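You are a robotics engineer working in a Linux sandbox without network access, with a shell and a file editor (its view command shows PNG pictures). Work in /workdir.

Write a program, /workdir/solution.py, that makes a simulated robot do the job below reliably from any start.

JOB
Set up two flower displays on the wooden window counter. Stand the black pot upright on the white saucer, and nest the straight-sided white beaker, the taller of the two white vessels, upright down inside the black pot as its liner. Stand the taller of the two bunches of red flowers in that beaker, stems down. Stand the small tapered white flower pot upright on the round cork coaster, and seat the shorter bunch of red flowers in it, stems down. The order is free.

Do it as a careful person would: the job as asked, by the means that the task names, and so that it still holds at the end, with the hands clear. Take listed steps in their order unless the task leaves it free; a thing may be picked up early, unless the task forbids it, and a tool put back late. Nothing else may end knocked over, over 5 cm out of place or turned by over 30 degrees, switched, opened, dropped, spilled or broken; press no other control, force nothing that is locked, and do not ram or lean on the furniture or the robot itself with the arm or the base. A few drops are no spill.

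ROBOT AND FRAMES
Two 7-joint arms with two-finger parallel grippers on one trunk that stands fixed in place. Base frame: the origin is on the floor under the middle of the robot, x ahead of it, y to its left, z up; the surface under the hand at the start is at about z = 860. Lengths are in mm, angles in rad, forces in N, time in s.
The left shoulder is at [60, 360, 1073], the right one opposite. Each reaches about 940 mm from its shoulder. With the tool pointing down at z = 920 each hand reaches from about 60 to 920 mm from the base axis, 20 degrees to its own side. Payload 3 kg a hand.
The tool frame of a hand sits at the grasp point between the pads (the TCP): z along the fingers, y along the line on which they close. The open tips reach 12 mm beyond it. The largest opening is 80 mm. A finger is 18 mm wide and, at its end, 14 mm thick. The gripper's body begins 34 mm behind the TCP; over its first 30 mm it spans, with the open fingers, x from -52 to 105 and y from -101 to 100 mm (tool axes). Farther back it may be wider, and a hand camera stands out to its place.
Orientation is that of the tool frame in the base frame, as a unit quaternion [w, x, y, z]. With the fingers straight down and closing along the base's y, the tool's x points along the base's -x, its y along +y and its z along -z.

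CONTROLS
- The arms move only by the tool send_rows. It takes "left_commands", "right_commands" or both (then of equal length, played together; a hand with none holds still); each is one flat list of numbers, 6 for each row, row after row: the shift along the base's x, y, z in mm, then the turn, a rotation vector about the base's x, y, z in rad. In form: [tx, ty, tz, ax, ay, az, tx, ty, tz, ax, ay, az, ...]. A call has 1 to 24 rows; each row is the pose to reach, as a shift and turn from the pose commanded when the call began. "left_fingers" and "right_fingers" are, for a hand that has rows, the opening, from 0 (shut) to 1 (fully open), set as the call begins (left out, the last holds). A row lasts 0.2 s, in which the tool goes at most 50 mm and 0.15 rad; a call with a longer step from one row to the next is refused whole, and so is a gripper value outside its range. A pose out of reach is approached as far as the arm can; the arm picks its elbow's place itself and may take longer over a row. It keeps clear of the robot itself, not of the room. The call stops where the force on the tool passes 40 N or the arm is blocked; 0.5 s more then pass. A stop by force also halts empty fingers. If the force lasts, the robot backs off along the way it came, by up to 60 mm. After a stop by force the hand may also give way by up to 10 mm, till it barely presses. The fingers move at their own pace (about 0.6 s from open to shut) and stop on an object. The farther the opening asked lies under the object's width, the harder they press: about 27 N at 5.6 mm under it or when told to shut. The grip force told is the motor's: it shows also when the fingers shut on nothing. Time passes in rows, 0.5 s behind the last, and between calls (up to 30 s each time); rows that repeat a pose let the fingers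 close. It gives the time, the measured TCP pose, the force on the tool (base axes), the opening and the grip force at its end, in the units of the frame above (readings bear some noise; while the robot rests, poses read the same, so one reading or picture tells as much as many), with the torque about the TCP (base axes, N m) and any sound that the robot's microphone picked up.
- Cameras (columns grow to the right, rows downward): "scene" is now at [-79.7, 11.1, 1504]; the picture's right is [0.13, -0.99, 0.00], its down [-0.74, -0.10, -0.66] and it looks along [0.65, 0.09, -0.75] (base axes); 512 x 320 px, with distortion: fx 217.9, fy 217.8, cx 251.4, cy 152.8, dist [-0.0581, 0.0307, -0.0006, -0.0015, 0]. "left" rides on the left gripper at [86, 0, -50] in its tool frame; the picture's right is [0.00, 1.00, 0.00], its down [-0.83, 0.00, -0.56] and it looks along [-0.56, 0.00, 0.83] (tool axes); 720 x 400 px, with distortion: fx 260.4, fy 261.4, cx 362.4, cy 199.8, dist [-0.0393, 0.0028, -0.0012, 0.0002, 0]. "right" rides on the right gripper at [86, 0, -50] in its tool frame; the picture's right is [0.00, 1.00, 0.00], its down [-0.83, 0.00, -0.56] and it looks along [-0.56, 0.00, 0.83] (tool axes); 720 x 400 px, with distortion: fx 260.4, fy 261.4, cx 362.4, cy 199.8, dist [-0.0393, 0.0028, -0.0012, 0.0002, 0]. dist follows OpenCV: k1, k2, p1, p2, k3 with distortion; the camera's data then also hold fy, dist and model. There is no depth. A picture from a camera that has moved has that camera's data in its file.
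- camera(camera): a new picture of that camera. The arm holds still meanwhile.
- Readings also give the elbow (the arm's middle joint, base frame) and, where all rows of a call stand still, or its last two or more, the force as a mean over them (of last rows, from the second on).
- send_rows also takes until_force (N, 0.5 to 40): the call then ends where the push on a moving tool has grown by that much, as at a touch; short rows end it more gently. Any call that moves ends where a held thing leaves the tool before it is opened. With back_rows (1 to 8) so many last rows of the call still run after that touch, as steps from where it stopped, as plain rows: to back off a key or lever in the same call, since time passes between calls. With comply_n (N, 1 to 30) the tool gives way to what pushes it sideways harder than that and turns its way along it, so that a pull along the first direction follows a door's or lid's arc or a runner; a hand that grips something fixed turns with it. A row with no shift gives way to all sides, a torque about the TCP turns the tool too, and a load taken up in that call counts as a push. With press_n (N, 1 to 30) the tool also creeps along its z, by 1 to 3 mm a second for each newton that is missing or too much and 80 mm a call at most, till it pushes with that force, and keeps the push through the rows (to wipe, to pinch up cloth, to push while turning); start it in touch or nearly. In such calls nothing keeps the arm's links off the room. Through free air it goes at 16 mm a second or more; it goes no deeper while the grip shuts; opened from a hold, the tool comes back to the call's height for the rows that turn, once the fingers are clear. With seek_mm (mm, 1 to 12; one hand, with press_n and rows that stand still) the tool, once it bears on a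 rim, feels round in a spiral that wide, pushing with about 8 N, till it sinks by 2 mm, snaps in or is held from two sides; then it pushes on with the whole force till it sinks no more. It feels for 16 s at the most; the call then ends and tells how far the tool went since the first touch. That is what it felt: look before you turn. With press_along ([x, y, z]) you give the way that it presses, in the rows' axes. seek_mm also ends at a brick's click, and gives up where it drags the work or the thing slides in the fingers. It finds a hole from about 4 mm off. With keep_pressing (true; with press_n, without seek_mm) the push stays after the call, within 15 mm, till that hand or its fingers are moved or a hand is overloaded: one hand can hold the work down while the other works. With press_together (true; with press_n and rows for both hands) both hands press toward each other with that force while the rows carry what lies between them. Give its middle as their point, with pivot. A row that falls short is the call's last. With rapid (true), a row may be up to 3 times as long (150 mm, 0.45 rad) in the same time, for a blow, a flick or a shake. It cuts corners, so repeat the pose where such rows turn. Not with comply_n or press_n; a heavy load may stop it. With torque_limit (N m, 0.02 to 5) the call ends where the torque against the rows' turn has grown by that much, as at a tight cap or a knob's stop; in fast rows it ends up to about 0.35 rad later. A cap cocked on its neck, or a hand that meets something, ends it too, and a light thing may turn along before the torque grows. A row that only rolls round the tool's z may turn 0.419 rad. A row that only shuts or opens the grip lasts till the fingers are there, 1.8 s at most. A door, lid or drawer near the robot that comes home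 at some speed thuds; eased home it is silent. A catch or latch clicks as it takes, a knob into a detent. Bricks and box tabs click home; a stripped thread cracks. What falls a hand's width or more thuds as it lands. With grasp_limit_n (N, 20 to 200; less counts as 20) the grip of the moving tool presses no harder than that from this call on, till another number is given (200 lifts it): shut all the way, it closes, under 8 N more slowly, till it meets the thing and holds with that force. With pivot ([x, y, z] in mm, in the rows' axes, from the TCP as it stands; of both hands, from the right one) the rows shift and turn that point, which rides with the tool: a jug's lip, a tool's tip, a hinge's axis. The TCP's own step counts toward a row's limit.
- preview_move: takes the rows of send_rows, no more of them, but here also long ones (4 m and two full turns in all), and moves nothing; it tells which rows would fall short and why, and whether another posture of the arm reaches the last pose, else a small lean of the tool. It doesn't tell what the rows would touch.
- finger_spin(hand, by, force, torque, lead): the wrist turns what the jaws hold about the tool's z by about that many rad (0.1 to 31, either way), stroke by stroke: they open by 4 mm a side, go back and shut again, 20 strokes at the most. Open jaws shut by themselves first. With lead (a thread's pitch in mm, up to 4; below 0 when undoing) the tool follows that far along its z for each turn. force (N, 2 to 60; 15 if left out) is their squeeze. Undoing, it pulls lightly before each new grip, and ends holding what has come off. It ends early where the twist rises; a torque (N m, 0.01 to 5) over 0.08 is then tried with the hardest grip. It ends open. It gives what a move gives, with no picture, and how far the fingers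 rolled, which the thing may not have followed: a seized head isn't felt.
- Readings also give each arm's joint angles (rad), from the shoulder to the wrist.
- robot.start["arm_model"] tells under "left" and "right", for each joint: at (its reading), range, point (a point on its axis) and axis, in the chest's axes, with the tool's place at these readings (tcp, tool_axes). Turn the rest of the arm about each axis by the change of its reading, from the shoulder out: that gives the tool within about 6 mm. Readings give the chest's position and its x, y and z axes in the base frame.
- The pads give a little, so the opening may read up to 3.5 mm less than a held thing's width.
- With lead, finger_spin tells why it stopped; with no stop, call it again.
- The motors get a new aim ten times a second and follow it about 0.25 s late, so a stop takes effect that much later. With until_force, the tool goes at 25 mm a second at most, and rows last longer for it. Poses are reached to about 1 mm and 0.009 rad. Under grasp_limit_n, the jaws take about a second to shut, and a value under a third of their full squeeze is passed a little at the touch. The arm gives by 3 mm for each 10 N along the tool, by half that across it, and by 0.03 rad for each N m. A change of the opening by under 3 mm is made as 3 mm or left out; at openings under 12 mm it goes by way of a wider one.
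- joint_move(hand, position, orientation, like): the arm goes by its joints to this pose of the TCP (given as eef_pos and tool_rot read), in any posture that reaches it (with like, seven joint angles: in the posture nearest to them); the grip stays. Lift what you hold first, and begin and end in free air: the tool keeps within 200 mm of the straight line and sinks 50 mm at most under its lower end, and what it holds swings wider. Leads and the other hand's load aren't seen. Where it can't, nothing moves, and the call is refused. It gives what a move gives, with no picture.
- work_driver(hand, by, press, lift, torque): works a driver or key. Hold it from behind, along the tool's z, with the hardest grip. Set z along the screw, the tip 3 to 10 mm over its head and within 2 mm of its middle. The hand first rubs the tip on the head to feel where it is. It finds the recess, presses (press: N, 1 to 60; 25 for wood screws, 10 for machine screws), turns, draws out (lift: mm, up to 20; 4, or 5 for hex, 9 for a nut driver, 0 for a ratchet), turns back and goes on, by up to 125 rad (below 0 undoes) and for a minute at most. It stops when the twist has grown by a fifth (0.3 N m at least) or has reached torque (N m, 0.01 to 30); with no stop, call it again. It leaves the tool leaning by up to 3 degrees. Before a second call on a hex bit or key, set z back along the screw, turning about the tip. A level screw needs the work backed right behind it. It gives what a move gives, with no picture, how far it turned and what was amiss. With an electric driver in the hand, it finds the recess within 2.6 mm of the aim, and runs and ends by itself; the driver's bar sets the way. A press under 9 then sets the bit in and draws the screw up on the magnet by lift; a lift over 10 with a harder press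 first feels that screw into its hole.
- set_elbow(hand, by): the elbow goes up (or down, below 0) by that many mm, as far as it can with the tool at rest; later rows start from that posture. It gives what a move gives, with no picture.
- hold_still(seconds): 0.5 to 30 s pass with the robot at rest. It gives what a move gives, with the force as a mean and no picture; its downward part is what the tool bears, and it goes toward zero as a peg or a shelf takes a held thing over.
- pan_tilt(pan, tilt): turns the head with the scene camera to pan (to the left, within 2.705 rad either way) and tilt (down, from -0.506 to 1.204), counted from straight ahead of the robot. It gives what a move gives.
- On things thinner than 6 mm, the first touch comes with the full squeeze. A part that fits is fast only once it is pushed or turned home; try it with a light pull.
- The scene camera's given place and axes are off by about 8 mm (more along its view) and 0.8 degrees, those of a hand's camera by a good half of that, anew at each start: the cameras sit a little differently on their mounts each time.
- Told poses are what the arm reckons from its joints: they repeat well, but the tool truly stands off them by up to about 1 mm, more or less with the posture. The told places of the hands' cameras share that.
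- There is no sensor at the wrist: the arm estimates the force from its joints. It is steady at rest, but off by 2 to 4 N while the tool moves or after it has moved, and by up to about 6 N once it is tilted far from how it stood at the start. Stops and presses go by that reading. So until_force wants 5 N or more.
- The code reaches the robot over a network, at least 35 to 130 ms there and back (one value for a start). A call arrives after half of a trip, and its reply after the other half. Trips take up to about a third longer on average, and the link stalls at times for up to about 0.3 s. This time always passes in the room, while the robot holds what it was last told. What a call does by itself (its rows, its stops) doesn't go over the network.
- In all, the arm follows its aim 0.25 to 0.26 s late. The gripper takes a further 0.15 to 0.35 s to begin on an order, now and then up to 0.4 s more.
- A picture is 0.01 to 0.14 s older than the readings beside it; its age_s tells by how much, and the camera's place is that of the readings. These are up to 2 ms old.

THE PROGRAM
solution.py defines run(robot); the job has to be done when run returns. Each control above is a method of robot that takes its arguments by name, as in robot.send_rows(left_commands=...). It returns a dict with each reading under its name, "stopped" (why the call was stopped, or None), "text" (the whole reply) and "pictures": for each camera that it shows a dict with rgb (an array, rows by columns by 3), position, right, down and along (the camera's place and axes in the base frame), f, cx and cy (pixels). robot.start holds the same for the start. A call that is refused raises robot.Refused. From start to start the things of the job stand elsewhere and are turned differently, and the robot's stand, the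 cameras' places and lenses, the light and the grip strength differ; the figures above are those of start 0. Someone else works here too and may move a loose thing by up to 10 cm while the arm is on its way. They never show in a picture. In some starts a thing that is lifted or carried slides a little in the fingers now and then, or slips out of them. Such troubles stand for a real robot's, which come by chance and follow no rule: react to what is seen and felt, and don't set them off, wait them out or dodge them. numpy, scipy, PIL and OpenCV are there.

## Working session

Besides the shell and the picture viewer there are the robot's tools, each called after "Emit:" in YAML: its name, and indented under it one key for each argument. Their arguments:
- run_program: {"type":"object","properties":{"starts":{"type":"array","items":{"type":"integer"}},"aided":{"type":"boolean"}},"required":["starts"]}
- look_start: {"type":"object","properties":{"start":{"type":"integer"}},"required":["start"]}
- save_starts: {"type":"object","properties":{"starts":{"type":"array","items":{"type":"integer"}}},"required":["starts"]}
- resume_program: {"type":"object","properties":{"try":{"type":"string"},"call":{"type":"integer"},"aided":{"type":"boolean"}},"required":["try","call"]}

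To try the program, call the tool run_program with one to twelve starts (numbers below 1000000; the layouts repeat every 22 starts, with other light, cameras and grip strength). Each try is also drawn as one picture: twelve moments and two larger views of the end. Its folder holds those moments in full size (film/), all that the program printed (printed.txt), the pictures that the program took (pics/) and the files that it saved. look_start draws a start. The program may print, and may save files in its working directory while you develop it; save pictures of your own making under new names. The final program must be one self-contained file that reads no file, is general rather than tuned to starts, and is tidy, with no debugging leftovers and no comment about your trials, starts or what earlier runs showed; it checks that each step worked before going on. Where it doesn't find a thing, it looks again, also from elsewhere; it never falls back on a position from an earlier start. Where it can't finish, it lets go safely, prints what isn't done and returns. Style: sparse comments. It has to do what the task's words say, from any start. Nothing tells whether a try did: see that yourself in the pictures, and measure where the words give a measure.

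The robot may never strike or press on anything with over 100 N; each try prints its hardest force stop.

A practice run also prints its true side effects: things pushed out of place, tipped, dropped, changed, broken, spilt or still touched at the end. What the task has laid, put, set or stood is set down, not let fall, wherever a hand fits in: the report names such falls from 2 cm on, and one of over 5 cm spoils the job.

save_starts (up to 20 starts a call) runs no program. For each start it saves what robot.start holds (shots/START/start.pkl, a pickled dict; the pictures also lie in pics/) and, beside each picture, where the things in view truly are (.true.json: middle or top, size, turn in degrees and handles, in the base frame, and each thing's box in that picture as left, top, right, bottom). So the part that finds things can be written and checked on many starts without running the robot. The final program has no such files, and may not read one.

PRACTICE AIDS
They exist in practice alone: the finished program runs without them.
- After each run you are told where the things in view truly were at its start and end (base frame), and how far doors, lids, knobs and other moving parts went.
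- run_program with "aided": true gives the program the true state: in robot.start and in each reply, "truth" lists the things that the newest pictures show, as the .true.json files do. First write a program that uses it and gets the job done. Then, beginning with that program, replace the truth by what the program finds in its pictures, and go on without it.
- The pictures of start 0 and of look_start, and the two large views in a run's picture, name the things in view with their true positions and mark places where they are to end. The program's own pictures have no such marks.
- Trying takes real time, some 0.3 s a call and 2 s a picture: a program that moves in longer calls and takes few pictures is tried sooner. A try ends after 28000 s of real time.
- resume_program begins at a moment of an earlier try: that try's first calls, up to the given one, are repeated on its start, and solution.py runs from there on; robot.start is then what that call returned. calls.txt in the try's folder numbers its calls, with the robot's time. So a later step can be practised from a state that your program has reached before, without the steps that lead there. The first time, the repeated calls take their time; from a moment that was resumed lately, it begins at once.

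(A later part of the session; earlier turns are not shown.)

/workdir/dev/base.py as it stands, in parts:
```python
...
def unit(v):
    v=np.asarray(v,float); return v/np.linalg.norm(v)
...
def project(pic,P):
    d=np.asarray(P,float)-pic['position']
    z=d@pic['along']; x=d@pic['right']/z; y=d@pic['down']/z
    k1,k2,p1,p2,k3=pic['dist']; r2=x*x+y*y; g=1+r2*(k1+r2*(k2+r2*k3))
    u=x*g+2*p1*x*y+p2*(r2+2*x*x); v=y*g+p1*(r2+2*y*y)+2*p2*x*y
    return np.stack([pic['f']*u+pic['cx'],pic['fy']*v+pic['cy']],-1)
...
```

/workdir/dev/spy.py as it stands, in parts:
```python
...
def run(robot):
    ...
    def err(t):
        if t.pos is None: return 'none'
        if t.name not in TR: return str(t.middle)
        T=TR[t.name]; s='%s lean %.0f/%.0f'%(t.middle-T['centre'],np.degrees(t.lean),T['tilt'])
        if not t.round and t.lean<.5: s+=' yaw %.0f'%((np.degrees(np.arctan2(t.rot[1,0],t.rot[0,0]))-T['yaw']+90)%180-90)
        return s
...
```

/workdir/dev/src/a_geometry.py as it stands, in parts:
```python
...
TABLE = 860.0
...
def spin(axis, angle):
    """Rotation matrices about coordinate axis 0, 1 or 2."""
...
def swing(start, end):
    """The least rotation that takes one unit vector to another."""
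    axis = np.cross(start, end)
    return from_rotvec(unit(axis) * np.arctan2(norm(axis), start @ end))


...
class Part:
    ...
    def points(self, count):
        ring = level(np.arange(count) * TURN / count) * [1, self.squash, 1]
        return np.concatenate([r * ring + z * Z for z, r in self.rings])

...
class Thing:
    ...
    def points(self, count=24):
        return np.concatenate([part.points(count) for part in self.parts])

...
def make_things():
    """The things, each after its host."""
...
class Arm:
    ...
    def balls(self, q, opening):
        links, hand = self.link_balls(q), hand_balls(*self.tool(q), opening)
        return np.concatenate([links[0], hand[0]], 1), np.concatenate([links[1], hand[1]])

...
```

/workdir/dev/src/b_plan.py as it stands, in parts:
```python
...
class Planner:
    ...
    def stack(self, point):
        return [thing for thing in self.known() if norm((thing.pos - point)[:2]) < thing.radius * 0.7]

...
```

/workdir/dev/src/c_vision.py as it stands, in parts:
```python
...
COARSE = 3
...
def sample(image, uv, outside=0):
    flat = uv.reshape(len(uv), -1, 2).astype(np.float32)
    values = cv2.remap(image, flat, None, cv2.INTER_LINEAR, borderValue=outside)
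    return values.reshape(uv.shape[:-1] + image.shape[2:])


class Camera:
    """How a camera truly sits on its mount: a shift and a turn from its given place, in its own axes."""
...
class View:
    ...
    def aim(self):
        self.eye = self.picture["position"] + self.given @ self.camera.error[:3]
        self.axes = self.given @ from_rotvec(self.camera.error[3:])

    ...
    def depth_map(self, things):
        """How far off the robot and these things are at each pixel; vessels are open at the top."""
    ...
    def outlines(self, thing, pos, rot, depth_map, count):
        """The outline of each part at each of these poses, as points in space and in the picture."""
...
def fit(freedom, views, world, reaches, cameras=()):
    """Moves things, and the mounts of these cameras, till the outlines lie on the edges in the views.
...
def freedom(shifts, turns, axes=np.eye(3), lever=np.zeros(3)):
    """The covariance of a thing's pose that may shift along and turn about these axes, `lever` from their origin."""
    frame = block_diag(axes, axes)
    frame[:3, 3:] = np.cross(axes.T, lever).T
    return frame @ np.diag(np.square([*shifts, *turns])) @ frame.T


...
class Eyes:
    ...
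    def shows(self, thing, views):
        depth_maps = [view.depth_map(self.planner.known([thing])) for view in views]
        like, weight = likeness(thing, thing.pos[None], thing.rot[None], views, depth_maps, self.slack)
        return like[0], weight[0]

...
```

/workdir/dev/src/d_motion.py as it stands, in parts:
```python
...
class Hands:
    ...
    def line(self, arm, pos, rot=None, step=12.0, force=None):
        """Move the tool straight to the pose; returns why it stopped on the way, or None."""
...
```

```bash
cd /workdir && cat runs/016_start0/log.txt | cut -c1-200; cat dev/vlib.py dev/base.py dev/mont.py; cat shots/0/pics/000_scene.true.json | head -c 3000
```

```text
find_all 4 views 2s 
     saucer      [-2.3 -0.3 -0.5] lean 0/0 1.00(2.8) 
     coaster     [-0.8  0.5 -0. ] lean 0/0 1.00(1.1) 
     small pot   none False 
     black pot   none False 
     beaker      [  81.  -448.6    0. ] lean 0/0 0.65(2.3) 
     short bunch [-0.4 -1.2 -0.5] lean 0/0 yaw 31 0.91(2.0) 
     tall bunch  [-0.7 -0.2 -0. ] lean 0/0 yaw 28 0.89(2.2) 
     [array([ 0.7, -5.8, -2.4, -0.8,  0.9, -1. ]), array([-4.5, -1.4,  2.6, -0.3,  0.2, -0.1]), array([ 4.6, -3.6,  3.4,  0. , -0.2, -0. ])]
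find_all 5 views 3s 
     saucer      [-4.  -0.9 -0.5] lean 0/0 1.00(3.3) 
     coaster     [-0.8  2.  -0. ] lean 0/0 1.00(1.8) 
     small pot   [-4.2  2.3 -0.5] lean 0/0 0.87(3.0) 
     black pot   none False 
     beaker      [-1.6 -1.3 -0. ] lean 0/0 0.99(1.8) 
     short bunch [-3.5 -1.9 -0.5] lean 0/0 yaw 36 0.91(2.3) 
     tall bunch  [-3.8  0.9 -0. ] lean 0/0 yaw 26 0.87(2.6) 
     [array([ 2.9, -5. ,  4.3, -0.8,  0.7, -1. ]), array([-5.1, -2.5,  3. , -0.1,  0.2, -0. ]), array([ 4.7, -6.6,  6.4,  0.1,  0. ,  0.1])]
find_all 6 views 3s 
     saucer      [-5.  -2.3 -0.5] lean 0/0 1.00(3.9) 
     coaster     [-1.9 -0.  -0. ] lean 0/0 1.00(2.3) 
     small pot   [-5.   0.3 -0.5] lean 0/0 0.89(3.5) 
     black pot   none False 
     beaker      [-2.8 -3.   0. ] lean 0/0 0.99(2.4) 
     short bunch [-3.9 -2.9 -0.5] lean 0/0 yaw 37 0.90(2.7) 
     tall bunch  [-4.1 -0.8 -0. ] lean 0/0 yaw 36 0.88(3.0) 
     [array([ 4.3, -1.3,  2.4, -0.7,  0.7, -1.1]), array([-6. , -2.9,  2.2, -0.1,  0.1, -0.1]), array([ 3.2, -7. ,  5.3,  0.1, -0. ,  0.1])]
find_all 7 views 4s 
     saucer      [-5.5 -2.3 -0.5] lean 0/0 1.00(4.4) 
     coaster     [-2.2  0.2 -0. ] lean 0/0 1.00(2.9) 
     small pot   [-5.4  0.5 -0.5] lean 0/0 0.90(3.9) 
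     black pot   none False 
     beaker      [-3.3 -3.1  0. ] lean 0/0 0.99(3.0) 
     short bunch [-4.4 -2.9 -0.5] lean 0/0 yaw 41 0.89(3.1) 
     tall bunch  [-4.5 -0.8 -0. ] lean 0/0 yaw 41 0.87(3.3) 
     [array([ 3.9, -1.9,  2.7, -0.7,  0.8, -1.1]), array([-6.2, -3.2,  2. , -0.1,  0.1, -0.1]), array([ 3.4, -7.4,  5.2,  0.1, -0. ,  0.1])]
find_all 15 views 9s 
     saucer      [-0.3 -1.5 -0.5] lean 0/0 1.00(12.3) 
     coaster     [ 0.5 -0.4 -0. ] lean 0/0 0.97(9.1) 
     small pot   [-0.2 -0.1 -0.5] lean 0/0 0.81(11.9) 
     black pot   [ 0.1 -1.5 -0.6] lean 0/0 0.84(9.7) 
     beaker      [ 0.2 -2.5  0. ] lean 0/0 0.98(10.2) 
     short bunch [-0.3 -1.  -0.5] lean 0/0 yaw 38 0.87(8.0) 
     tall bunch  [-0.9  0.3 -0. ] lean 0/0 yaw 7 0.79(8.8) 
     [array([ 5.2, -6.1,  1.4, -0.8,  0.7, -1.1]), array([-4.1,  1.7,  7.1,  0.1, -0. , -0.1]), array([ 5.5, -0.6,  4. ,  0. , -0.1, -0.4])]
PLAN small pot -> coaster right cost 0.5 lean 0 2s clock 67.2
    locate small pot True [ 1.9  0.7 -0.5] lean 0/0 0.80(1.0) [15]
    locate small pot True [ 1.7  0.6 -0.5] lean 0/0 0.78(1.0) [16]
    taken w 50.3 [ 1.7  0.6 -0.4] lean 0/0
    locate coaster True [ 1.6  0.9 -0. ] lean 0/0 0.72(1.7) [18, 19]
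    held small pot [ 1.   1.2 -0.3] lean 2/0 0.79(0.8) 0.14(0.6) [18, 19]
    locate coaster True [ 1.3  0.9 -0. ] lean 0/0 0.75(1.7) [20, 21]
    held small pot [ 0.5  0.9 -0.6] lean 1/2 0.79(0.8) 0.13(0.6) [20, 21]
    lowered True above -0.0 [ 1.1  0.8 -0.5] lean 1/2
    !search small pot True [ 2.   1.1 -0.5] lean 0/0 2025 0s [22, 23]
    locate small pot True [ 2.   1.1 -0.5] lean 0/0 0.51(2.0) [22, 23]
PLAN black pot -> saucer left cost 0.3 lean 8 1s clock 110.9
   !!MOVED black pot [352.0, 159.0, 903.0] [313.0, 205.0, 903.0] tilt 0 joint_move 119.0
    !search black pot False [ 39.1 -47.5  -0.6] lean 0/0 2025 0s [24]
    locate black pot False [ 39.1 -47.5  -0.6] lean 0/0 0.06(1.0) [24]
    !search black pot True [-0.3 -3.  -0.5] lean 0/0 2025 0s [24, 25]
    locate black pot True [-0.3 -3.  -0.5] lean 0/0 0.51(1.6) [24, 25]
Looking again: things have moved
    locate saucer True [-1.9 -1.2 -0.5] lean 0/0 0.99(1.5) [26, 27, 28]
    locate small pot True [-1.6  0.9 -0.5] lean 0/0 0.96(0.7) [26, 27, 28]
    !search black pot True [-1.5 -0.2 -0.5] lean 0/0 2025 1s [26, 27, 28]
    locate black pot True [-1.5 -0.2 -0.5] lean 0/0 0.61(2.6) [26, 27, 28]
    locate beaker True [-2.  -1.4  0. ] lean 0/0 0.97(2.5) [26, 27, 28]
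    locate short bunch None [-0.3 -1.  -0.5] lean 0/0 yaw 38 0.00(0.0) [26, 27, 28]
    locate tall bunch True [-0.6 -0.8 -0. ] lean 0/0 yaw 16 0.79(0.5) [26, 27, 28]
  reviewed 17s
PLAN black pot -> saucer right cost 0.2 lean 8 1s clock 125.4
    !search black pot True [-7.3 28.6  2.6] lean 81/0 2025 0s [29]
    locate black pot True [-7.3 28.6  2.6] lean 81/0 0.63(0.9) [29]
Looking again: things have moved
    locate saucer True [-2.6  0.4 -0.5] lean 0/0 0.97(0.8) [30, 31, 32]
    locate small pot True [-1.2 -0.2 -0.5] lean 0/0 0.96(1.6) [30, 31, 32]
    !search black pot True [ 3.2 -3.3 -0.5] lean 0/0 2025 1s [30, 31, 32]
    locate black pot True [ 3.2 -3.3 -0.5] lean 0/0 0.54(2.6) [30, 31, 32]
    locate beaker True [-2.2 -1.5  0. ] lean 0/0 0.98(1.6) [30, 31, 32]
    locate short bunch True [ 7.6 -0.9 -0.5] lean 0/0 yaw 37 0.76(0.2) [30, 31, 32]
    locate tall bunch None [-0.6 -0.8 -0. ] lean 0/0 yaw 16 0.00(0.0) [30, 31, 32]
  reviewed 24s
PLAN black pot -> saucer right cost 0.2 lean 8 1s clock 151.0
    !search black pot True [-9.7 30.2  1.9] lean 81/0 2025 0s [33]
    locate black pot True [-9.7 30.2  1.9] lean 81/0 0.60(1.0) [33]
Looking again: things have moved
    locate saucer True [-2.8  0.4 -0.5] lean 0/0 0.96(0.9) [34, 35, 36]
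    locate small pot True [-1.1 -0.2 -0.5] lean 0/0 0.97(1.6) [34, 35, 36]
    !search black pot True [-1.8 -1.4 -0.5] lean 0/0 2025 1s [34, 35, 36]
    locate black pot True [-1.8 -1.4 -0.5] lean 0/0 0.51(2.6) [34, 35, 36]
    locate beaker True [-2.6 -1.5  0. ] lean 0/0 1.00(1.5) [34, 35, 36]
    locate short bunch True [ 8.3  0.  -0.5] lean 0/0 yaw 35 0.73(0.2) [34, 35, 36]
    locate tall bunch None [-0.6 -0.8 -0. ] lean 0/0 yaw 16 0.00(0.0) [34, 35, 36]
  reviewed 22s
PLAN black pot -> saucer right cost 0.2 lean 8 1s clock 173.1
    !search black pot True [ 1.1  0.7 -0.5] lean 0/0 2025 0s [37]
    locate black pot True [ 1.1  0.7 -0.5] lean 0/0 0.60(1.0) [37]
    !search black pot True [ 0.9  0.8 -0.5] lean 0/0 2025 0s [38]
    locate black pot True [ 0.9  0.8 -0.5] lean 0/0 0.57(0.9) [38]
    taken w 2.7 [ 1.5  3.  -0.2] lean 0/0
    locate saucer True [ 1.4 -0.2 -0.5] lean 0/0 0.79(1.5) [40, 41]
    held black pot [-0.7 -0.1  0.5] lean 0/0 0.31(0.8) 0.85(0.8) [40, 41]
    locate saucer True [ 1.3 -0.1 -0.5] lean 0/0 0.80(1.5) [42, 43]
    held black pot [-1.2 -0.6  0.1] lean 1/0 0.28(0.8) 0.82(0.7) [42, 43]
    lowered True above 0.5 [-0.7 -0.2  0. ] lean 1/0
    !search black pot True [ 0.1 -2.2 -0.5] lean 0/0 2025 0s [44, 45]
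    locate black pot True [ 0.1 -2.2 -0.5] lean 0/0 0.52(2.0) [44, 45]
PLAN beaker -> black pot left cost 0.1 lean 0 1s clock 212.3
    locate beaker True [ 0.3 -1.4  0. ] lean 0/0 0.97(1.0) [46]
    locate beaker True [ 0.3 -1.5  0. ] lean 0/0 0.97(1.0) [47]
    taken w 21.4 [ 0.3 -1.5 -0.1] lean 0/0
    !search black pot True [ 0.5 -1.8 -0.5] lean 0/0 2025 0s [49, 50]
    locate black pot True [ 0.5 -1.8 -0.5] lean 0/0 0.60(1.6) [49, 50]
    held beaker [-0.5 -1.5  0.8] lean 0/0 0.74(0.8) 0.93(0.9) [49, 50]
    locate black pot True [ 0.3 -1.7 -0.4] lean 0/0 0.63(1.6) [51, 52]
    held beaker [-0.5 -1.6  0.5] lean 0/0 0.70(0.8) 0.96(0.9) [51, 52]
    lowered True above 0.5 [-0.8 -1.4  0.6] lean 0/0
    locate beaker True [-0.8 -1.4  0.1] lean 0/0 0.69(1.0) [53, 54]
PLAN short bunch -> small pot left cost 0.3 lean 0 0s clock 262.9
    locate short bunch True [ 1.5 -0.8 -0.5] lean 0/0 yaw 24 0.78(0.5) [55]
    locate short bunch True [ 1.  -0.9 -0.5] lean 0/0 yaw 18 0.70(0.5) [56]
    taken w 68.2 [ 1.8 -3.   0.1] lean 0/1 yaw 17
    locate small pot True [-0.5 -1.5 -0.5] lean 0/0 0.82(1.5) [58, 59]
    held short bunch [-2.1 -1.3  2.8] lean 1/0 yaw 17 0.80(0.5) 0.62(0.5) [58, 59]
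    locate small pot True [-0.3 -1.5 -0.5] lean 0/0 0.79(1.5) [60, 61]
    held short bunch [-1.7 -0.2  3.6] lean 2/0 yaw 17 0.78(0.4) 0.68(0.4) [60, 61]
    lowered True above 3.8 [-1.6 -1.2  3.3] lean 2/0 yaw 17
    locate short bunch True [-0.5 -0.7  0.1] lean 2/0 yaw 9 0.75(1.0) [62, 63]
PLAN tall bunch -> beaker left cost 1.6 lean 83 0s clock 303.5
    !search tall bunch True [ 3.5  1.5 -0. ] lean 0/0 yaw 41 2025 1s [64]
    locate tall bunch True [ 3.5  1.5 -0. ] lean 0/0 yaw 41 0.72(0.6) [64]
Looking again: things have moved
    locate beaker True [ 1.2 -0.2  0.1] lean 0/0 0.90(1.1) [65, 66, 67]
    locate short bunch True [ 1.2 -1.7 -0. ] lean 2/0 yaw 16 0.92(0.3) [65, 66, 67]
    locate tall bunch True [ 2.3  1.4 -0. ] lean 0/0 yaw 29 0.70(1.7) [65, 66, 67]
  reviewed 13s
PLAN tall bunch -> beaker left cost 1.4 lean 83 0s clock 331.4
    !search tall bunch True [-1.1 -2.3 -0. ] lean 0/0 yaw -5 2025 1s [68]
    locate tall bunch True [-1.1 -2.3 -0. ] lean 0/0 yaw -5 0.57(0.6) [68]
Looking again: things have moved
    locate beaker True [ 0.9 -0.5  0.1] lean 0/0 0.87(1.1) [69, 70, 71]
    locate short bunch True [ 1.9 -2.1 -0.2] lean 3/0 yaw 23 0.77(0.3) [69, 70, 71]
    locate tall bunch True [ 1.4  1.4 -0. ] lean 0/0 yaw 3 0.66(1.7) [69, 70, 71]
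  reviewed 13s
PLAN tall bunch -> beaker left cost 1.6 lean 83 0s clock 361.0
    locate tall bunch True [ 0.8  1.1 -0. ] lean 0/0 yaw -0 0.76(0.6) [72]
    locate tall bunch True [ 0.7  1.  -0. ] lean 0/0 yaw -2 0.71(0.6) [73]
    taken w 34.7 [1.5 0.1 0.2] lean 0/0 yaw -2
    !search beaker True [-10.1  24.9 -11. ] lean 0/0 2025 0s [75, 76]
    locate beaker True [-10.1  24.9 -11. ] lean 0/0 0.75(0.3) [75, 76]
Looking again: the beaker isn't at its place
    !replanned [722.3 -72.8 860. ]
    locate saucer True [-1.1 -1.3 -0.5] lean 0/0 1.00(1.7) [77, 78, 79]
    !search black pot True [-1.  -0.6 -0.5] lean 0/0 2025 1s [77, 78, 79]
    locate black pot True [-1.  -0.6 -0.5] lean 0/0 0.61(2.0) [77, 78, 79]
    !search beaker True [-1.  -0.8  0. ] lean 0/0 2025 1s [77, 78, 79]
    locate beaker True [-1.  -0.8  0. ] lean 0/0 0.84(1.4) [77, 78, 79]
    locate short bunch True [ 3.3 -3.  -0.6] lean 5/0 yaw 28 0.76(0.7) [77, 78, 79]
    locate tall bunch True [-1.1  0.5 -0. ] lean 0/0 yaw 16 0.72(1.9) [77, 78, 79]
  reviewed 10s
PLAN tall bunch -> beaker left cost 1.7 lean 83 0s clock 417.6
    !search tall bunch True [ 1.2  0.2 -0. ] lean 0/0 yaw -66 2025 1s [80]
    locate tall bunch True [ 1.2  0.2 -0. ] lean 0/0 yaw -66 0.64(0.6) [80]
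Looking again: things have moved
    locate coaster True [ 0.4 -2.6 -0. ] lean 0/0 0.99(1.1) [81, 82, 83]
    !search small pot True [ 2.6 -1.  -0.5] lean 0/0 2025 1s [81, 82, 83]
    locate small pot True [ 2.6 -1.  -0.5] lean 0/0 0.57(0.5) [81, 82, 83]
    locate beaker True [-0.2 -0.4  0. ] lean 0/0 0.69(1.3) [81, 82, 83]
    locate short bunch True [ 1.2 -2.6 -0.8] lean 3/0 yaw 15 0.71(0.9) [81, 82, 83]
    !search tall bunch True [ 4.3 -0.5 -7.4] lean 3/0 yaw 47 2025 1s [81, 82, 83]
    locate tall bunch True [ 4.3 -0.5 -7.4] lean 3/0 yaw 47 0.72(1.7) [81, 82, 83]
  reviewed 17s
PLAN tall bunch -> beaker right cost 1.5 lean 83 0s clock 443.6
    !search tall bunch True [ 2.8  2.6 -0. ] lean 0/0 yaw -17 2025 1s [84]
    locate tall bunch True [ 2.8  2.6 -0. ] lean 0/0 yaw -17 0.82(0.6) [84]
Looking again: things have moved
    locate beaker True [1.3 0.8 0.1] lean 0/0 0.87(1.1) [85, 86, 87]
    locate short bunch True [-1.3 -1.3 -0.5] lean 1/0 yaw 18 0.77(0.6) [85, 86, 87]
    !search tall bunch True [ 2.5  0.8 -8.1] lean 1/0 yaw 5 2025 1s [85, 86, 87]
    locate tall bunch True [ 2.5  0.8 -8.1] lean 1/0 yaw 5 0.80(1.8) [85, 86, 87]
  reviewed 11s
PLAN tall bunch -> beaker left cost 1.8 lean 83 0s clock 467.5
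    locate tall bunch True [-2.3 -4.  -8.1] lean 1/0 yaw 9 0.85(0.6) [88]
    locate tall bunch True [-2.1 -4.3 -8.1] lean 1/0 yaw 9 0.79(0.6) [89]
    taken w 35.5 [-2.2 -4.5 -8.1] lean 1/0 yaw 9
    locate beaker True [-3.   6.8  0.1] lean 0/0 0.86(0.3) [91, 92]
    held tall bunch [ 0.1 -0.7 -0.2] lean 2/1 yaw 9 0.00(0.0) 0.86(0.6) [91, 92]
    locate beaker True [-2.8  6.6  0.1] lean 0/0 0.85(0.3) [93, 94]
    held tall bunch [ 0.2 -0.2  1.8] lean 2/1 yaw 9 0.00(0.0) 0.88(0.6) [93, 94]
    lowered True above 19.0 [ 0.8 -0.9  2. ] lean 1/1 yaw 9
   !!MOVED tall bunch [590.0, 111.0, 977.0] [589.0, 102.0, 962.0] tilt 7 send_rows 513.2
    locate tall bunch True [-0.6  1.2 -1.5] lean 1/0 yaw 1 0.65(1.1) [95, 96]
PLAN None 0s clock 516.4
    locate short bunch True [-0.2 -0.3 -1.1] lean 2/0 yaw 17 0.80(0.9) [97, 98, 99]
    locate tall bunch True [-1.8 -1.1 -2.9] lean 1/0 yaw -8 0.75(1.3) [97, 98, 99]
  reviewed 14s
Both flower displays are set up.
END real 787s {'black pot': ([592.0, 107.0, 909.0], 0), 'saucer': ([591.0, 107.0, 870.0], 0), 'beaker': ([592.0, 107.0, 906.0], 0), 'tall bunch': ([594.0, 111.0, 960.0], 0), 'small pot': ([390.0, -186
import sys,pickle,time,json; sys.path.insert(0,'/workdir/dev')
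import base
for f in('a_geometry','b_plan','c_vision','d_motion'): exec(open(f'/workdir/dev/src/{f}.py').read())
NM={'pot':'black pot','small':'small pot','tall':'tall bunch','short':'short bunch'}
np.set_printoptions(precision=2,suppress=True,linewidth=170)
def draw(view,things,scale=2,crop=None):
    im=cv2.resize(view.picture['rgb'][:,:,::-1],None,fx=scale,fy=scale,interpolation=cv2.INTER_CUBIC)
    W=[t for t in things if t.pos is not None]
    for t in W:
        dm=view.depth_map([o for o in W if o is not t])
        for part,P,uv,n,sc,seen in view.outlines(t,t.pos[None],t.rot[None],dm,60):
            for p,s in zip(uv[0],seen[0]):
                if np.abs(p).max()<2000: cv2.circle(im,tuple(int(round(a)) for a in (p+.5)*scale-.5),1,(0,255,0) if s else (255,0,255),-1)
    return im
def setup(s):
    st=pickle.load(open(f'/workdir/shots/{s}/start.pkl','rb')); T={}
    for c in('scene','left','right'): T.update(base.things(json.load(open(f'/workdir/shots/{s}/pics/000_{c}.true.json'))['things']))
    T={NM.get(n,n):t for n,t in T.items()}
    th=make_things(); arms={h:Arm(st,h) for h in('left','right')}
    for n,t in T.items():
        o=th[n]; o.pos=np.array([*t['centre'][:2],860.]); o.rot=spin(2,np.radians(t['yaw']))
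    b=[a.balls(np.array(st[h+'_joint angles']),80) for h,a in arms.items()]
    balls=(np.concatenate([x[0][0] for x in b]),np.concatenate([x[1] for x in b]))
    cams={'scene':Camera(6,.012),'left':Camera(3.5,.007),'right':Camera(3.5,.007)}
    views=[View(cams[c],st['pictures'][c],balls) for c in cams]
    return st,T,th,arms,cams,views
import numpy as np, cv2, pickle, json
from scipy.spatial.transform import Rotation as Rot
def unit(v):
    v=np.asarray(v,float); return v/np.linalg.norm(v)
def quat2R(q): return Rot.from_quat([q[1],q[2],q[3],q[0]]).as_matrix()
def R2quat(R):
    x,y,z,w=Rot.from_matrix(R).as_quat(); return [float(w),float(x),float(y),float(z)]
DOWN=np.diag([-1.,1,-1])
def toolR(yaw,tilt,roll=0):
    """yaw: heading; tilt: lean of fingers from straight down toward the heading; roll about tool z"""
    return Rot.from_euler('z',yaw).as_matrix()@Rot.from_euler('y',-tilt).as_matrix()@DOWN@Rot.from_euler('z',roll).as_matrix()
class Bot:
    def __init__(s,robot): s.r=robot; s.st=dict(robot.start); s.truth=robot.start.get('truth')
    def up(s,r):
        s.st.update(r)
        if r.get('truth'): s.truth=r['truth']
        return r
    def pose(s,h): return np.array(s.st[h+'_eef_pos'],float),quat2R(s.st[h+'_tool_rot'])
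    def move(s,h,p,R=None,step=40,rstep=0.12,fingers=None,**kw):
        p0,R0=s.pose(h); p=np.asarray(p,float)
        if R is None: R=R0
        rv=Rot.from_matrix(R@R0.T).as_rotvec(); d=p-p0
        n=int(max(1,np.ceil(np.linalg.norm(d)/step),np.ceil(np.linalg.norm(rv)/rstep)))
        done=0
        while done<n:
            k=min(24,n-done)
            rows=[np.r_[d*(i+1)/n,rv*(i+1)/n] for i in range(k)]
            a={h+'_commands':[float(x) for x in np.ravel(rows)]}
            if fingers is not None: a[h+'_fingers']=fingers
            r=s.up(s.r.send_rows(**a,**kw)); done+=k
            if r['stopped']: print('STOP',r['stopped']); break
        return r
    def grip(s,h,w,**kw):
        return s.up(s.r.send_rows(**{h+'_commands':[0.]*6,h+'_fingers':float(w/80)},**kw))
    def jm(s,h,p,R,like=None):
        kw={} if like is None else {'like':[float(x) for x in like]}
        return s.up(s.r.joint_move(hand=h,position=[float(x) for x in p],orientation=R2quat(R),**kw))
    def cam(s,c): return s.up(s.r.camera(camera=c))['pictures'][c]
    def show(s,h,tag=''):
        p,R=s.pose(h); print(tag,h,p,'z',R[:,2].round(2),'F',s.st[h+'_wrist_force'],'M',s.st[h+'_moment'],'w',s.st[h+'_gripper_width'],s.st[h+'_finger_force'],s.st[h+'_joint angles'],'t',s.st['clock'])
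def loadpic(f):
    f=f[:-4] if f.endswith('.png') else f
    p={k:(np.array(v) if isinstance(v,list) else v) for k,v in json.load(open(f+'.json')).items()}
    p['rgb']=cv2.imread(f+'.png')[:,:,::-1].copy(); return p
def project(pic,P):
    d=np.asarray(P,float)-pic['position']
    z=d@pic['along']; x=d@pic['right']/z; y=d@pic['down']/z
    k1,k2,p1,p2,k3=pic['dist']; r2=x*x+y*y; g=1+r2*(k1+r2*(k2+r2*k3))
    u=x*g+2*p1*x*y+p2*(r2+2*x*x); v=y*g+p1*(r2+2*y*y)+2*p2*x*y
    return np.stack([pic['f']*u+pic['cx'],pic['fy']*v+pic['cy']],-1)
def rect(pic,o,a,b,ra,rb,s=4,grid=10):
    A,B=np.meshgrid(np.arange(ra[0],ra[1],1/s),np.arange(rb[1],rb[0],-1/s))
    uv=project(pic,np.asarray(o)+A[...,None]*np.asarray(a)+B[...,None]*np.asarray(b)).astype(np.float32)
    im=cv2.remap(pic['rgb'],uv[...,0],uv[...,1],cv2.INTER_CUBIC)[:,:,::-1].copy()
    ov=im.copy()
    if grid:
      for x in range(int(np.ceil(ra[0]/grid))*grid,int(ra[1]),grid):
        X=int((x-ra[0])*s); cv2.line(ov,(X,0),(X,im.shape[0]),(255,255,0),1)
      for y in range(int(np.ceil(rb[0]/grid))*grid,int(rb[1]),grid):
        Y=int((rb[1]-y)*s); cv2.line(ov,(0,Y),(im.shape[1],Y),(255,255,0),1)
      im=cv2.addWeighted(im,.7,ov,.3,0)
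      for x in range(int(np.ceil(ra[0]/grid/2))*grid*2,int(ra[1]),grid*2): cv2.putText(im,str(x),(int((x-ra[0])*s)-8,10),0,.35,(255,0,0),1)
      for y in range(int(np.ceil(rb[0]/grid/2))*grid*2,int(rb[1]),grid*2): cv2.putText(im,str(y),(0,int((rb[1]-y)*s)+3),0,.35,(255,0,0),1)
    return im
def side(pic,c,ra=(-70,70),rb=(-10,190),s=4):
    c=np.array([c[0],c[1],860.]); d=c-pic['position']; d[2]=0; d=unit(d)
    return rect(pic,c,[d[1],-d[0],0],[0,0,1],ra,rb,s)
KEYS={'pot':100,'saucer':150,'beaker':58,'tall':108,'small':54,'coaster':100,'short':84}
def things(truth):
    o={}
    for t in truth:
        if 'centre' not in t: continue
        n=t['name']; m=max(t['size'])
        if n=='flower pot': n='pot' if m>80 else 'small'
        if n=='bunch of flowers': n='tall' if m>135 else 'short'
        o[n]=t
    return o
def tell(b,n,cam='scene'):
    b.cam(cam); t=things(b.truth).get(n)
    print('   truth',n,None if t is None else (t['centre'],t['yaw'],t['tilt'],t['foot_top_z'],t['size']))
    return t
import sys,cv2,numpy as np,glob,os
# usage: mont.py out cols scale rundir name...
out,cols,sc,d=sys.argv[1],int(sys.argv[2]),float(sys.argv[3]),sys.argv[4]
ims=[]
for n in sys.argv[5:]:
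    for f in sorted(glob.glob(f'{d}/pics/{n}*.png')):
        im=cv2.imread(f); im=cv2.resize(im,(int(720*sc),int(400*sc)),interpolation=cv2.INTER_AREA)
        cv2.putText(im,os.path.basename(f)[:-4],(3,14),0,0.45,(0,255,255),1); ims.append(im)
while len(ims)%cols: ims.append(np.zeros_like(ims[0]))
cv2.imwrite(out,np.vstack([np.hstack(ims[i:i+cols]) for i in range(0,len(ims),cols)]))
{"time_s": 0.0, "things": [{"name": "flower pot", "centre": [352.0, 159.0, 903.0], "size": [100.0, 95.0, 85.0], "yaw": 95.0, "tilt": 0, "foot_top_z": [860.0, 945.0], "box": [205, 150, 236, 186]}, {"name": "saucer", "centre": [591.0, 107.0, 870.0], "size": [150.0, 148.0, 20.0], "yaw": 174.0, "tilt": 0, "foot_top_z": [860.0, 880.0], "box": [229, 117, 264, 142]}, {"name": "beaker", "centre": [486.0, 244.0, 895.0], "size": [58.0, 58.0, 70.0], "yaw": 43.0, "tilt": 0, "foot_top_z": [860.0, 930.0], "box": [199, 129, 216, 151]}, {"name": "bunch of flowers", "centre": [771.0, -39.0, 945.0], "size": [108.0, 89.0, 170.0], "yaw": -83.0, "tilt": 0, "foot_top_z": [860.0, 1030.0], "box": [274, 76, 299, 112]}, {"name": "shelf cup", "top": [486.0, 244.0, 864.0], "size": [38.0, 38.0], "yaw": 43.0}, {"name": "flower pot", "centre": [565.0, -200.0, 888.0], "size": [54.0, 51.0, 55.0], "yaw": -159.0, "tilt": 0, "foot_top_z": [860.0, 915.0], "box": [314, 130, 330, 148]}, {"name": "coaster", "centre": [391.0, -186.0, 863.0], "size": [100.0, 100.0, 6.0], "yaw": 170.0, "tilt": 0, "foot_top_z": [860.0, 866.0], "box": [305, 167, 334, 192]}, {"name": "bunch of flowers", "centre": [781.0, 252.0, 910.0], "size": [84.0, 68.0, 99.0], "yaw": 145.0, "tilt": 0, "foot_top_z": [860.0, 959.0], "box": [214, 83, 231, 104]}, {"name": "flowers red pot", "top": [565.0, -200.0, 865.0], "size": [28.0, 28.0], "yaw": -159.0}]}
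```

View /workdir/start0/pics/000_scene.png

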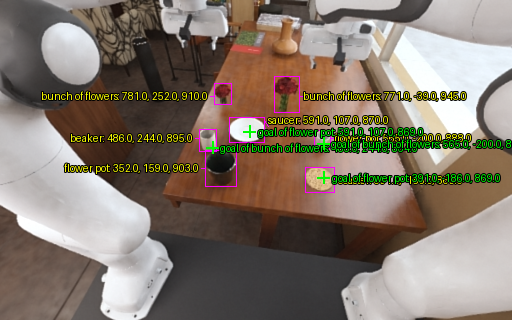

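```bash
cd /workdir && cat > dev/rlib.py <<'EOF'
import sys,pickle,time,json,glob; sys.path.insert(0,'/workdir/dev')
import base
for f in('a_geometry','b_plan','c_vision','d_motion'): exec(open(f'/workdir/dev/src/{f}.py').read())
np.set_printoptions(precision=2,suppress=True,linewidth=190)
NM={'pot':'black pot','small':'small pot','tall':'tall bunch','short':'short bunch'}
def draw(view,things,scale=2,W=None,r=1):
    im=cv2.resize(view.picture['rgb'][:,:,::-1],None,fx=scale,fy=scale,interpolation=cv2.INTER_CUBIC)
    W=[t for t in (W or things) if t.pos is not None]
    for t in things:
        if t.pos is None: continue
        dm=view.depth_map([o for o in W if o is not t])
        for part,P,uv,n,sc,seen in view.outlines(t,t.pos[None],t.rot[None],dm,60):
            for p,s in zip(uv[0],seen[0]):
                if np.abs(p).max()<2000: cv2.circle(im,tuple(int(round(a)) for a in (p+.5)*scale-.5),r,(0,255,0) if s else (255,0,255),-1)
    return im
def crop(view,t,W,size=240,pad=1.35,dots=True):
    uv,_=view.project(t.pos+t.points(12)@t.rot.T); c=(uv.min(0)+uv.max(0))/2; h=np.ptp(uv,axis=0).max()*pad/2+3
    s=size/(2*h); M=np.array([[s,0,-(c[0]-h)*s],[0,s,-(c[1]-h)*s]])
    im=cv2.warpAffine(view.picture['rgb'][:,:,::-1].copy(),M,(size,size),flags=cv2.INTER_CUBIC)
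    if dots:
        dm=view.depth_map([o for o in W if o is not t and o.pos is not None])
        for part,P,uv,n,sc,seen in view.outlines(t,t.pos[None],t.rot[None],dm,60):
            for p,se in zip(uv[0],seen[0]):
                q=M@np.r_[p,1]; cv2.circle(im,(int(round(q[0])),int(round(q[1]))),1,(0,255,0) if se else (255,0,255),-1)
    return im
def sheet(ims,cols,out):
    ims=list(ims)
    while len(ims)%cols: ims.append(np.zeros_like(ims[0]))
    cv2.imwrite(out,np.vstack([np.hstack(ims[i:i+cols]) for i in range(0,len(ims),cols)]))
def label(im,s,y=12): cv2.putText(im,s,(2,y),0,.42,(0,0,0),3); cv2.putText(im,s,(2,y),0,.42,(0,255,255),1); return im
class Rec:
    def __init__(s,d):
        s.dir=glob.glob(f'/workdir/runs/{d}*')[0]; s.rec=pickle.load(open(s.dir+'/rec.pkl','rb'))
        st=dict(s.rec[0]['state']); st['pictures']={r['name']:r['pic'] for r in s.rec[:3]}
        s.arms=[Arm(st,h) for h in('left','right')]; s.things=make_things(); s.T={t.name:t for t in s.things}
        s.cams={'scene':Camera(6,.01),'left':Camera(3,.006),'right':Camera(3,.006)}; s.views={}
        s.planner=Planner(s.arms,s.things); s.eyes=Eyes.__new__(Eyes); Eyes.__init__(s.eyes,None,s.planner); s.eyes.cameras=s.cams
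    def __len__(s): return len(s.rec)
    def view(s,i,keep=True):
        if i in s.views: s.views[i].aim(); return s.views[i]
        r=s.rec[i]; p=dict(r['pic']); p['rgb']=cv2.imdecode(p['rgb'],1)
        b=[a.balls(np.array(r['state'][a.side+'_joint angles']),r['state'][a.side+'_gripper_width']) for a in s.arms]
        v=View(s.cams[r['name']],p,(np.concatenate([x[0][0] for x in b]),np.concatenate([x[1] for x in b]))); v.index=i
        if keep: s.views[i]=v
        return v
    def truth(s,i):
        r=s.rec[i]
        for t in s.things:
            T=r['truth'].get(t.name)
            if T is None: t.pos=None; continue
            t.rot=spin(2,np.radians(T['yaw'])); t.tilt=T['tilt']
            if T['tilt']>2 and r['est'][t.name][0] is not None:
                e=r['est'][t.name][1][:,2]; t.rot=swing(Z,unit(unit(e*[1,1,0])*np.sin(np.radians(T['tilt']))+Z*np.cos(np.radians(T['tilt']))))@t.rot
            t.pos=np.array(T['centre'])-t.rot[:,2]*t.height/2
            if abs(t.pos[2]-TABLE)<1.1: t.pos[2]=TABLE
    def est(s,i):
        for t in s.things: t.pos,t.rot=s.rec[i]['est'][t.name]
    def calibrate(s,idx,reaches=(14,9,6,4,3,3)):
        s.truth(idx[-1]); V=[s.view(i) for i in idx]; K=[t for t in s.things if t.pos is not None]
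        fit({t:freedom((.3,.3,.05),(1e-3,1e-3,1e-3)) for t in K},V,K,reaches,list(s.cams.values()))
    def survey_len(s):
        return next((i for i,r in enumerate(s.rec) if i>6 and np.any(r['cams']['left']!=s.rec[i-1]['cams']['left']) and i>=11),len(s.rec))
    def err(s,t,i):
        if t.pos is None: return 'none'
        T=s.rec[i]['truth'][t.name]; x='%s lean %.0f/%.0f'%(t.middle-T['centre'],np.degrees(t.lean),T['tilt'])
        if not t.round and t.lean<.5: x+=' yaw %.0f'%((np.degrees(np.arctan2(t.rot[1,0],t.rot[0,0]))-T['yaw']+90)%180-90)
        return x
EOF
cat > dev/t3.py <<'EOF'
from rlib import *
R=Rec('016'); print(R.survey_len()); R.calibrate(range(15)); print([c.error*[1,1,1,57,57,57] for c in R.cams.values()])
R.eyes.slack=1.5
for name in sys.argv[1:]:
    ims=[]
    for i in range(len(R)):
        R.truth(i); v=R.view(i); t=R.T[name]; l,w=R.eyes.shows(t,[v])
        if w>.35: ims.append(label(crop(v,t,R.things,200),'%d %s %.2f(%.1f)'%(i,R.rec[i]['name'],l,w)))
    k=np.linspace(0,len(ims)-1,min(len(ims),40)).astype(int)
    sheet([ims[j] for j in k],8,'dev/m_%s.png'%name.split()[0])
EOF
export OMP_NUM_THREADS=1; time python dev/t3.py "black pot" "tall bunch" "short bunch" "small pot" saucer beaker
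```

```text
15
[array([ 4.34, -4.81,  0.17, -0.73,  0.69, -1.04]), array([-3.43,  1.52,  5.96,  0.11, -0.09, -0.05]), array([ 5.05, -1.04,  3.34, -0.06, -0.11, -0.3 ])]
real	0m6.256s
user	0m5.150s
sys	0m1.084s
```

View /workdir/dev/m_black.png

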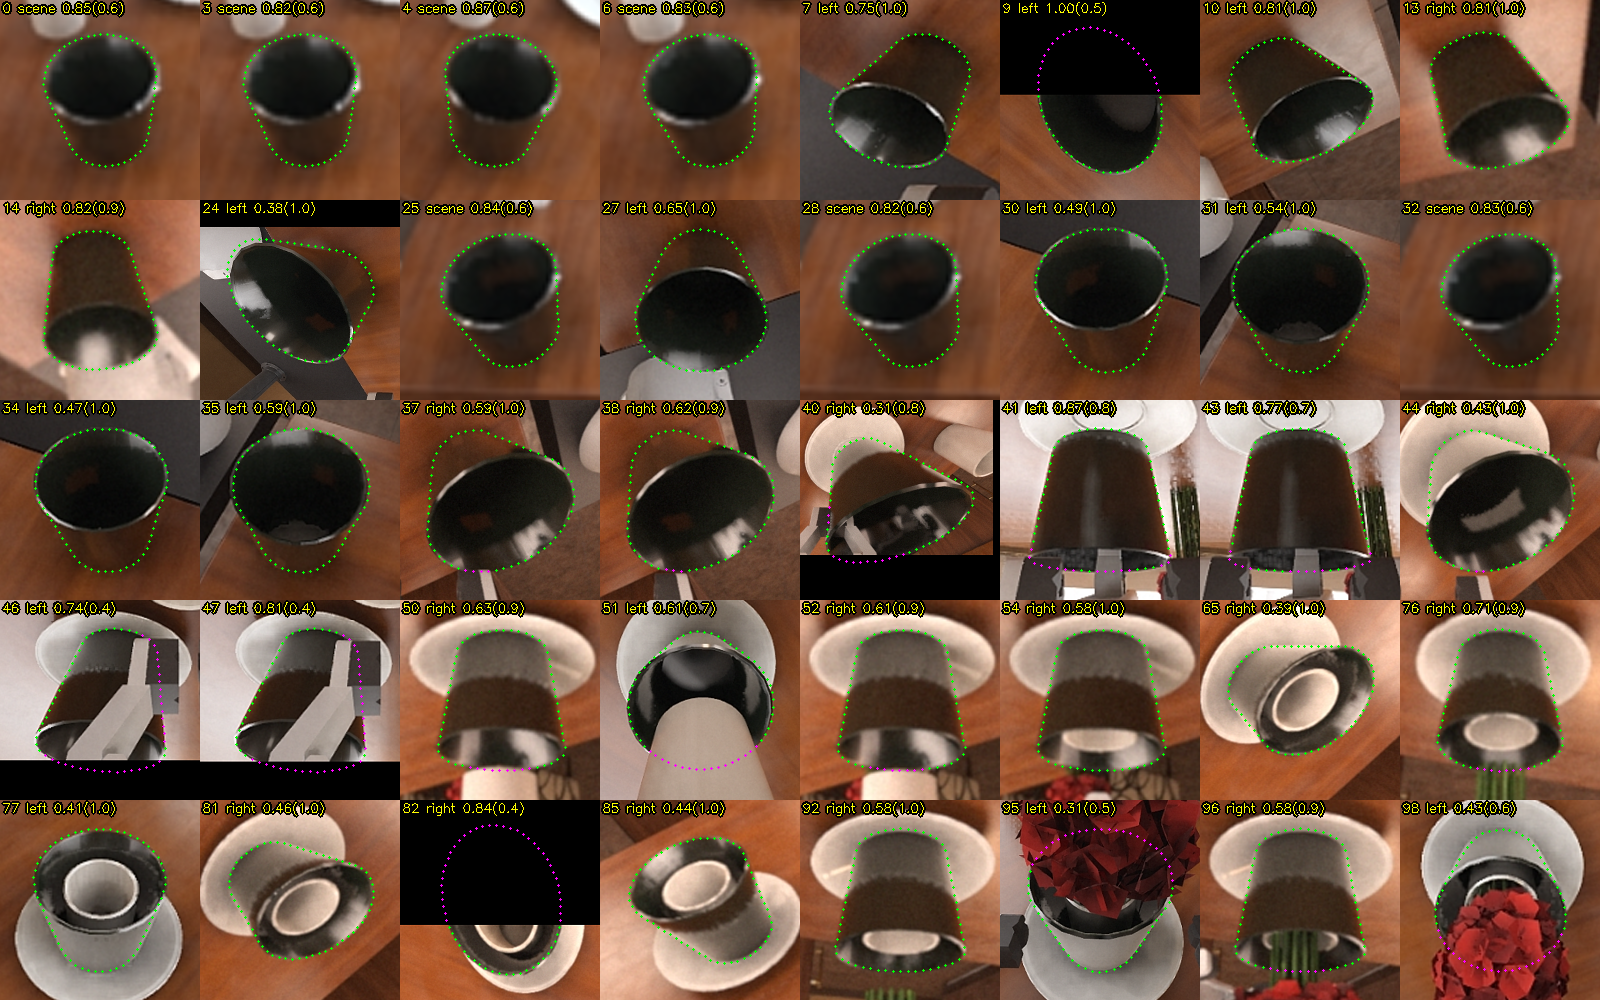

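View /workdir/dev/m_tall.png

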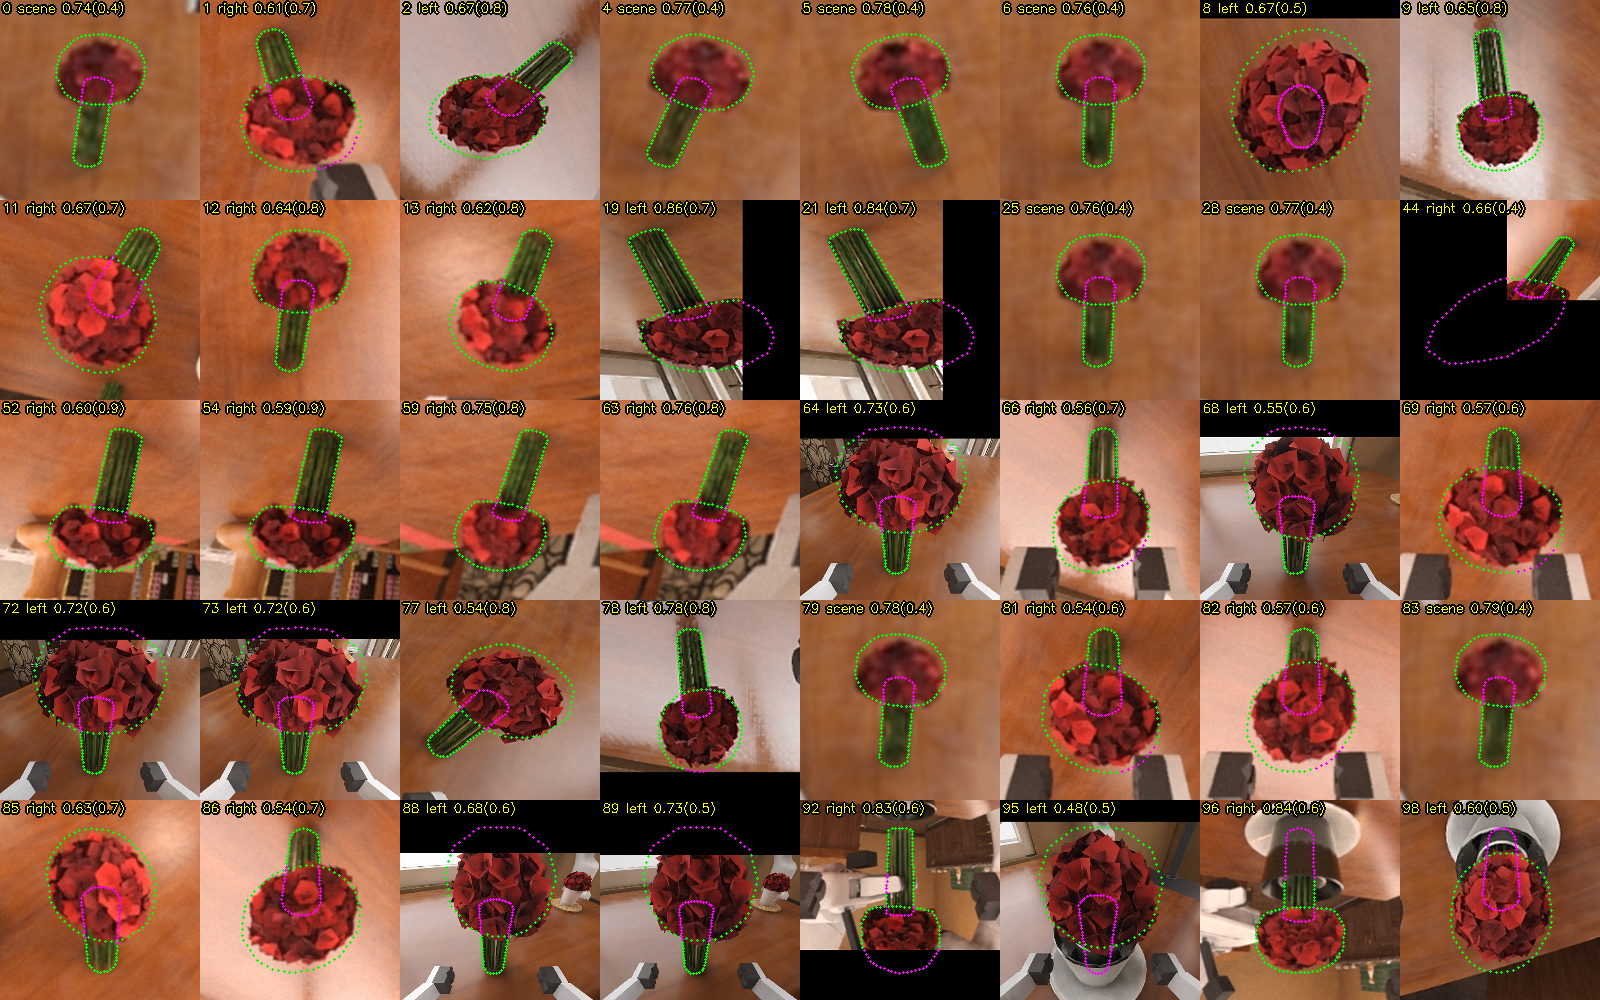

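```bash
cd /workdir && cat > dev/t4.py <<'EOF'
from rlib import *
R=Rec('016'); R.calibrate(range(15))
for name,zs in(('short bunch',np.arange(42,104,4)),('tall bunch',np.arange(100,176,5))):
    g=np.arange(-60,60.1,1.); P=np.stack(np.meshgrid(g,g,zs,indexing='ij'),-1); S=[]
    for i in range(len(R)):
        R.truth(i); t=R.T[name]
        if R.rec[i]['name']=='scene' or t.tilt>1: continue
        v=R.view(i); dm=v.depth_map([o for o in R.things if o is not t])
        uv,d=v.project(t.pos+P.reshape(-1,len(zs),3)@t.rot.T)
        if d.mean()>520 or d.min()<30: continue
        m=sample(v.maps['red'],uv)[...,0]; seen=sample(dm,(uv-1)/COARSE,-1e6)>d
        if seen.mean()<.3: continue
        S.append(np.where(seen,m,1).reshape(P.shape[:3]))
    S=np.sort(np.array(S),0); H=S[1]; print(name,len(S))
    pickle.dump((g,zs,H),open('dev/hull_%s.pkl'%name.split()[0],'wb'))
    ims=[]
    for k,z in enumerate(zs):
        im=cv2.resize((H[:,:,k].T[::-1]*255).astype(np.uint8),None,fx=2,fy=2); im=cv2.cvtColor(im,8)
        cv2.line(im,(121,0),(121,242),(0,0,255)); cv2.line(im,(0,121),(242,121),(0,0,255))
        ii,jj=np.nonzero(H[:,:,k]>.5)
        if len(ii): 
            xy=np.c_[g[ii],g[jj]]; w,V=np.linalg.eigh(np.cov(xy.T)); print(z,'c',xy.mean(0),'r',2*np.sqrt(w[::-1]),'ang %.0f'%((np.degrees(np.arctan2(V[1,1],V[0,1]))+90)%180-90),'x',xy[:,0].min(),xy[:,0].max(),'y',xy[:,1].min(),xy[:,1].max())
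        ims.append(label(im,str(z)))
    sheet(ims,6,'dev/m_%s.png'%name.split()[0])
EOF
export OMP_NUM_THREADS=1; time python dev/t4.py
```

```text
short bunch 27
42 c [-4.34  2.34] r [17.03  7.6 ] ang 36 x -20.0 10.0 y -8.0 15.0
46 c [-4.89  5.75] r [20.93 11.03] ang 37 x -26.0 13.0 y -10.0 21.0
50 c [-1.27  2.56] r [28.25 22.18] ang 29 x -32.0 27.0 y -23.0 27.0
54 c [0.29 0.55] r [34.23 29.12] ang 16 x -36.0 37.0 y -30.0 30.0
58 c [-0.69  0.61] r [38.03 30.48] ang 6 x -40.0 39.0 y -33.0 31.0
62 c [-1.33  0.76] r [39.06 31.37] ang 2 x -42.0 39.0 y -34.0 32.0
66 c [-1.33  0.92] r [39.8  31.66] ang 2 x -41.0 40.0 y -33.0 33.0
70 c [-1.78  0.73] r [38.92 31.16] ang -2 x -41.0 39.0 y -32.0 32.0
74 c [-1.8   0.84] r [37.56 30.14] ang -6 x -40.0 38.0 y -30.0 31.0
78 c [-1.05  0.94] r [35.91 28.63] ang -8 x -37.0 36.0 y -28.0 30.0
82 c [-0.38  1.82] r [33.61 27.24] ang -9 x -34.0 34.0 y -25.0 30.0
86 c [0.6  2.26] r [30.75 24.52] ang -4 x -31.0 32.0 y -22.0 28.0
90 c [1.44 1.04] r [25.58 19.94] ang -3 x -24.0 28.0 y -18.0 22.0
94 c [ 1.76 -0.67] r [17.81 13.56] ang -19 x -17.0 21.0 y -13.0 16.0
98 c [ 6.52 -5.32] r [5.56 2.08] ang -45 x 3.0 11.0 y -8.0 -1.0
tall bunch 32
105 c [-7.22 17.1 ] r [42.88 19.77] ang -18 x -31.0 40.0 y -22.0 33.0
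110 c [-0.67 12.9 ] r [49.58 28.28] ang 1 x -48.0 45.0 y -28.0 43.0
115 c [-0.01  4.8 ] r [49.1  37.21] ang -6 x -49.0 47.0 y -39.0 43.0
120 c [-1.64  0.62] r [50.43 40.91] ang 3 x -52.0 50.0 y -41.0 43.0
125 c [-1.4  -0.47] r [50.58 41.37] ang 2 x -51.0 50.0 y -42.0 42.0
130 c [-1.57 -1.34] r [49.38 41.48] ang 1 x -51.0 48.0 y -43.0 42.0
135 c [-1.28 -1.31] r [47.6  40.92] ang 3 x -48.0 48.0 y -43.0 40.0
140 c [-1.32 -1.35] r [44.44 39.79] ang 8 x -44.0 43.0 y -41.0 38.0
145 c [-0.68 -1.7 ] r [41.9  37.47] ang 12 x -40.0 42.0 y -40.0 35.0
150 c [-0.62 -1.98] r [38.06 35.06] ang 20 x -37.0 40.0 y -39.0 34.0
155 c [-1.34 -3.38] r [33.23 31.56] ang 45 x -33.0 33.0 y -38.0 29.0
160 c [-2.01 -4.82] r [27.52 24.87] ang 84 x -27.0 23.0 y -37.0 23.0
165 c [-5.54 -4.71] r [17.41  9.55] ang 52 x -17.0 4.0 y -19.0 13.0
real	0m5.554s
user	0m4.691s
sys	0m1.039s
```

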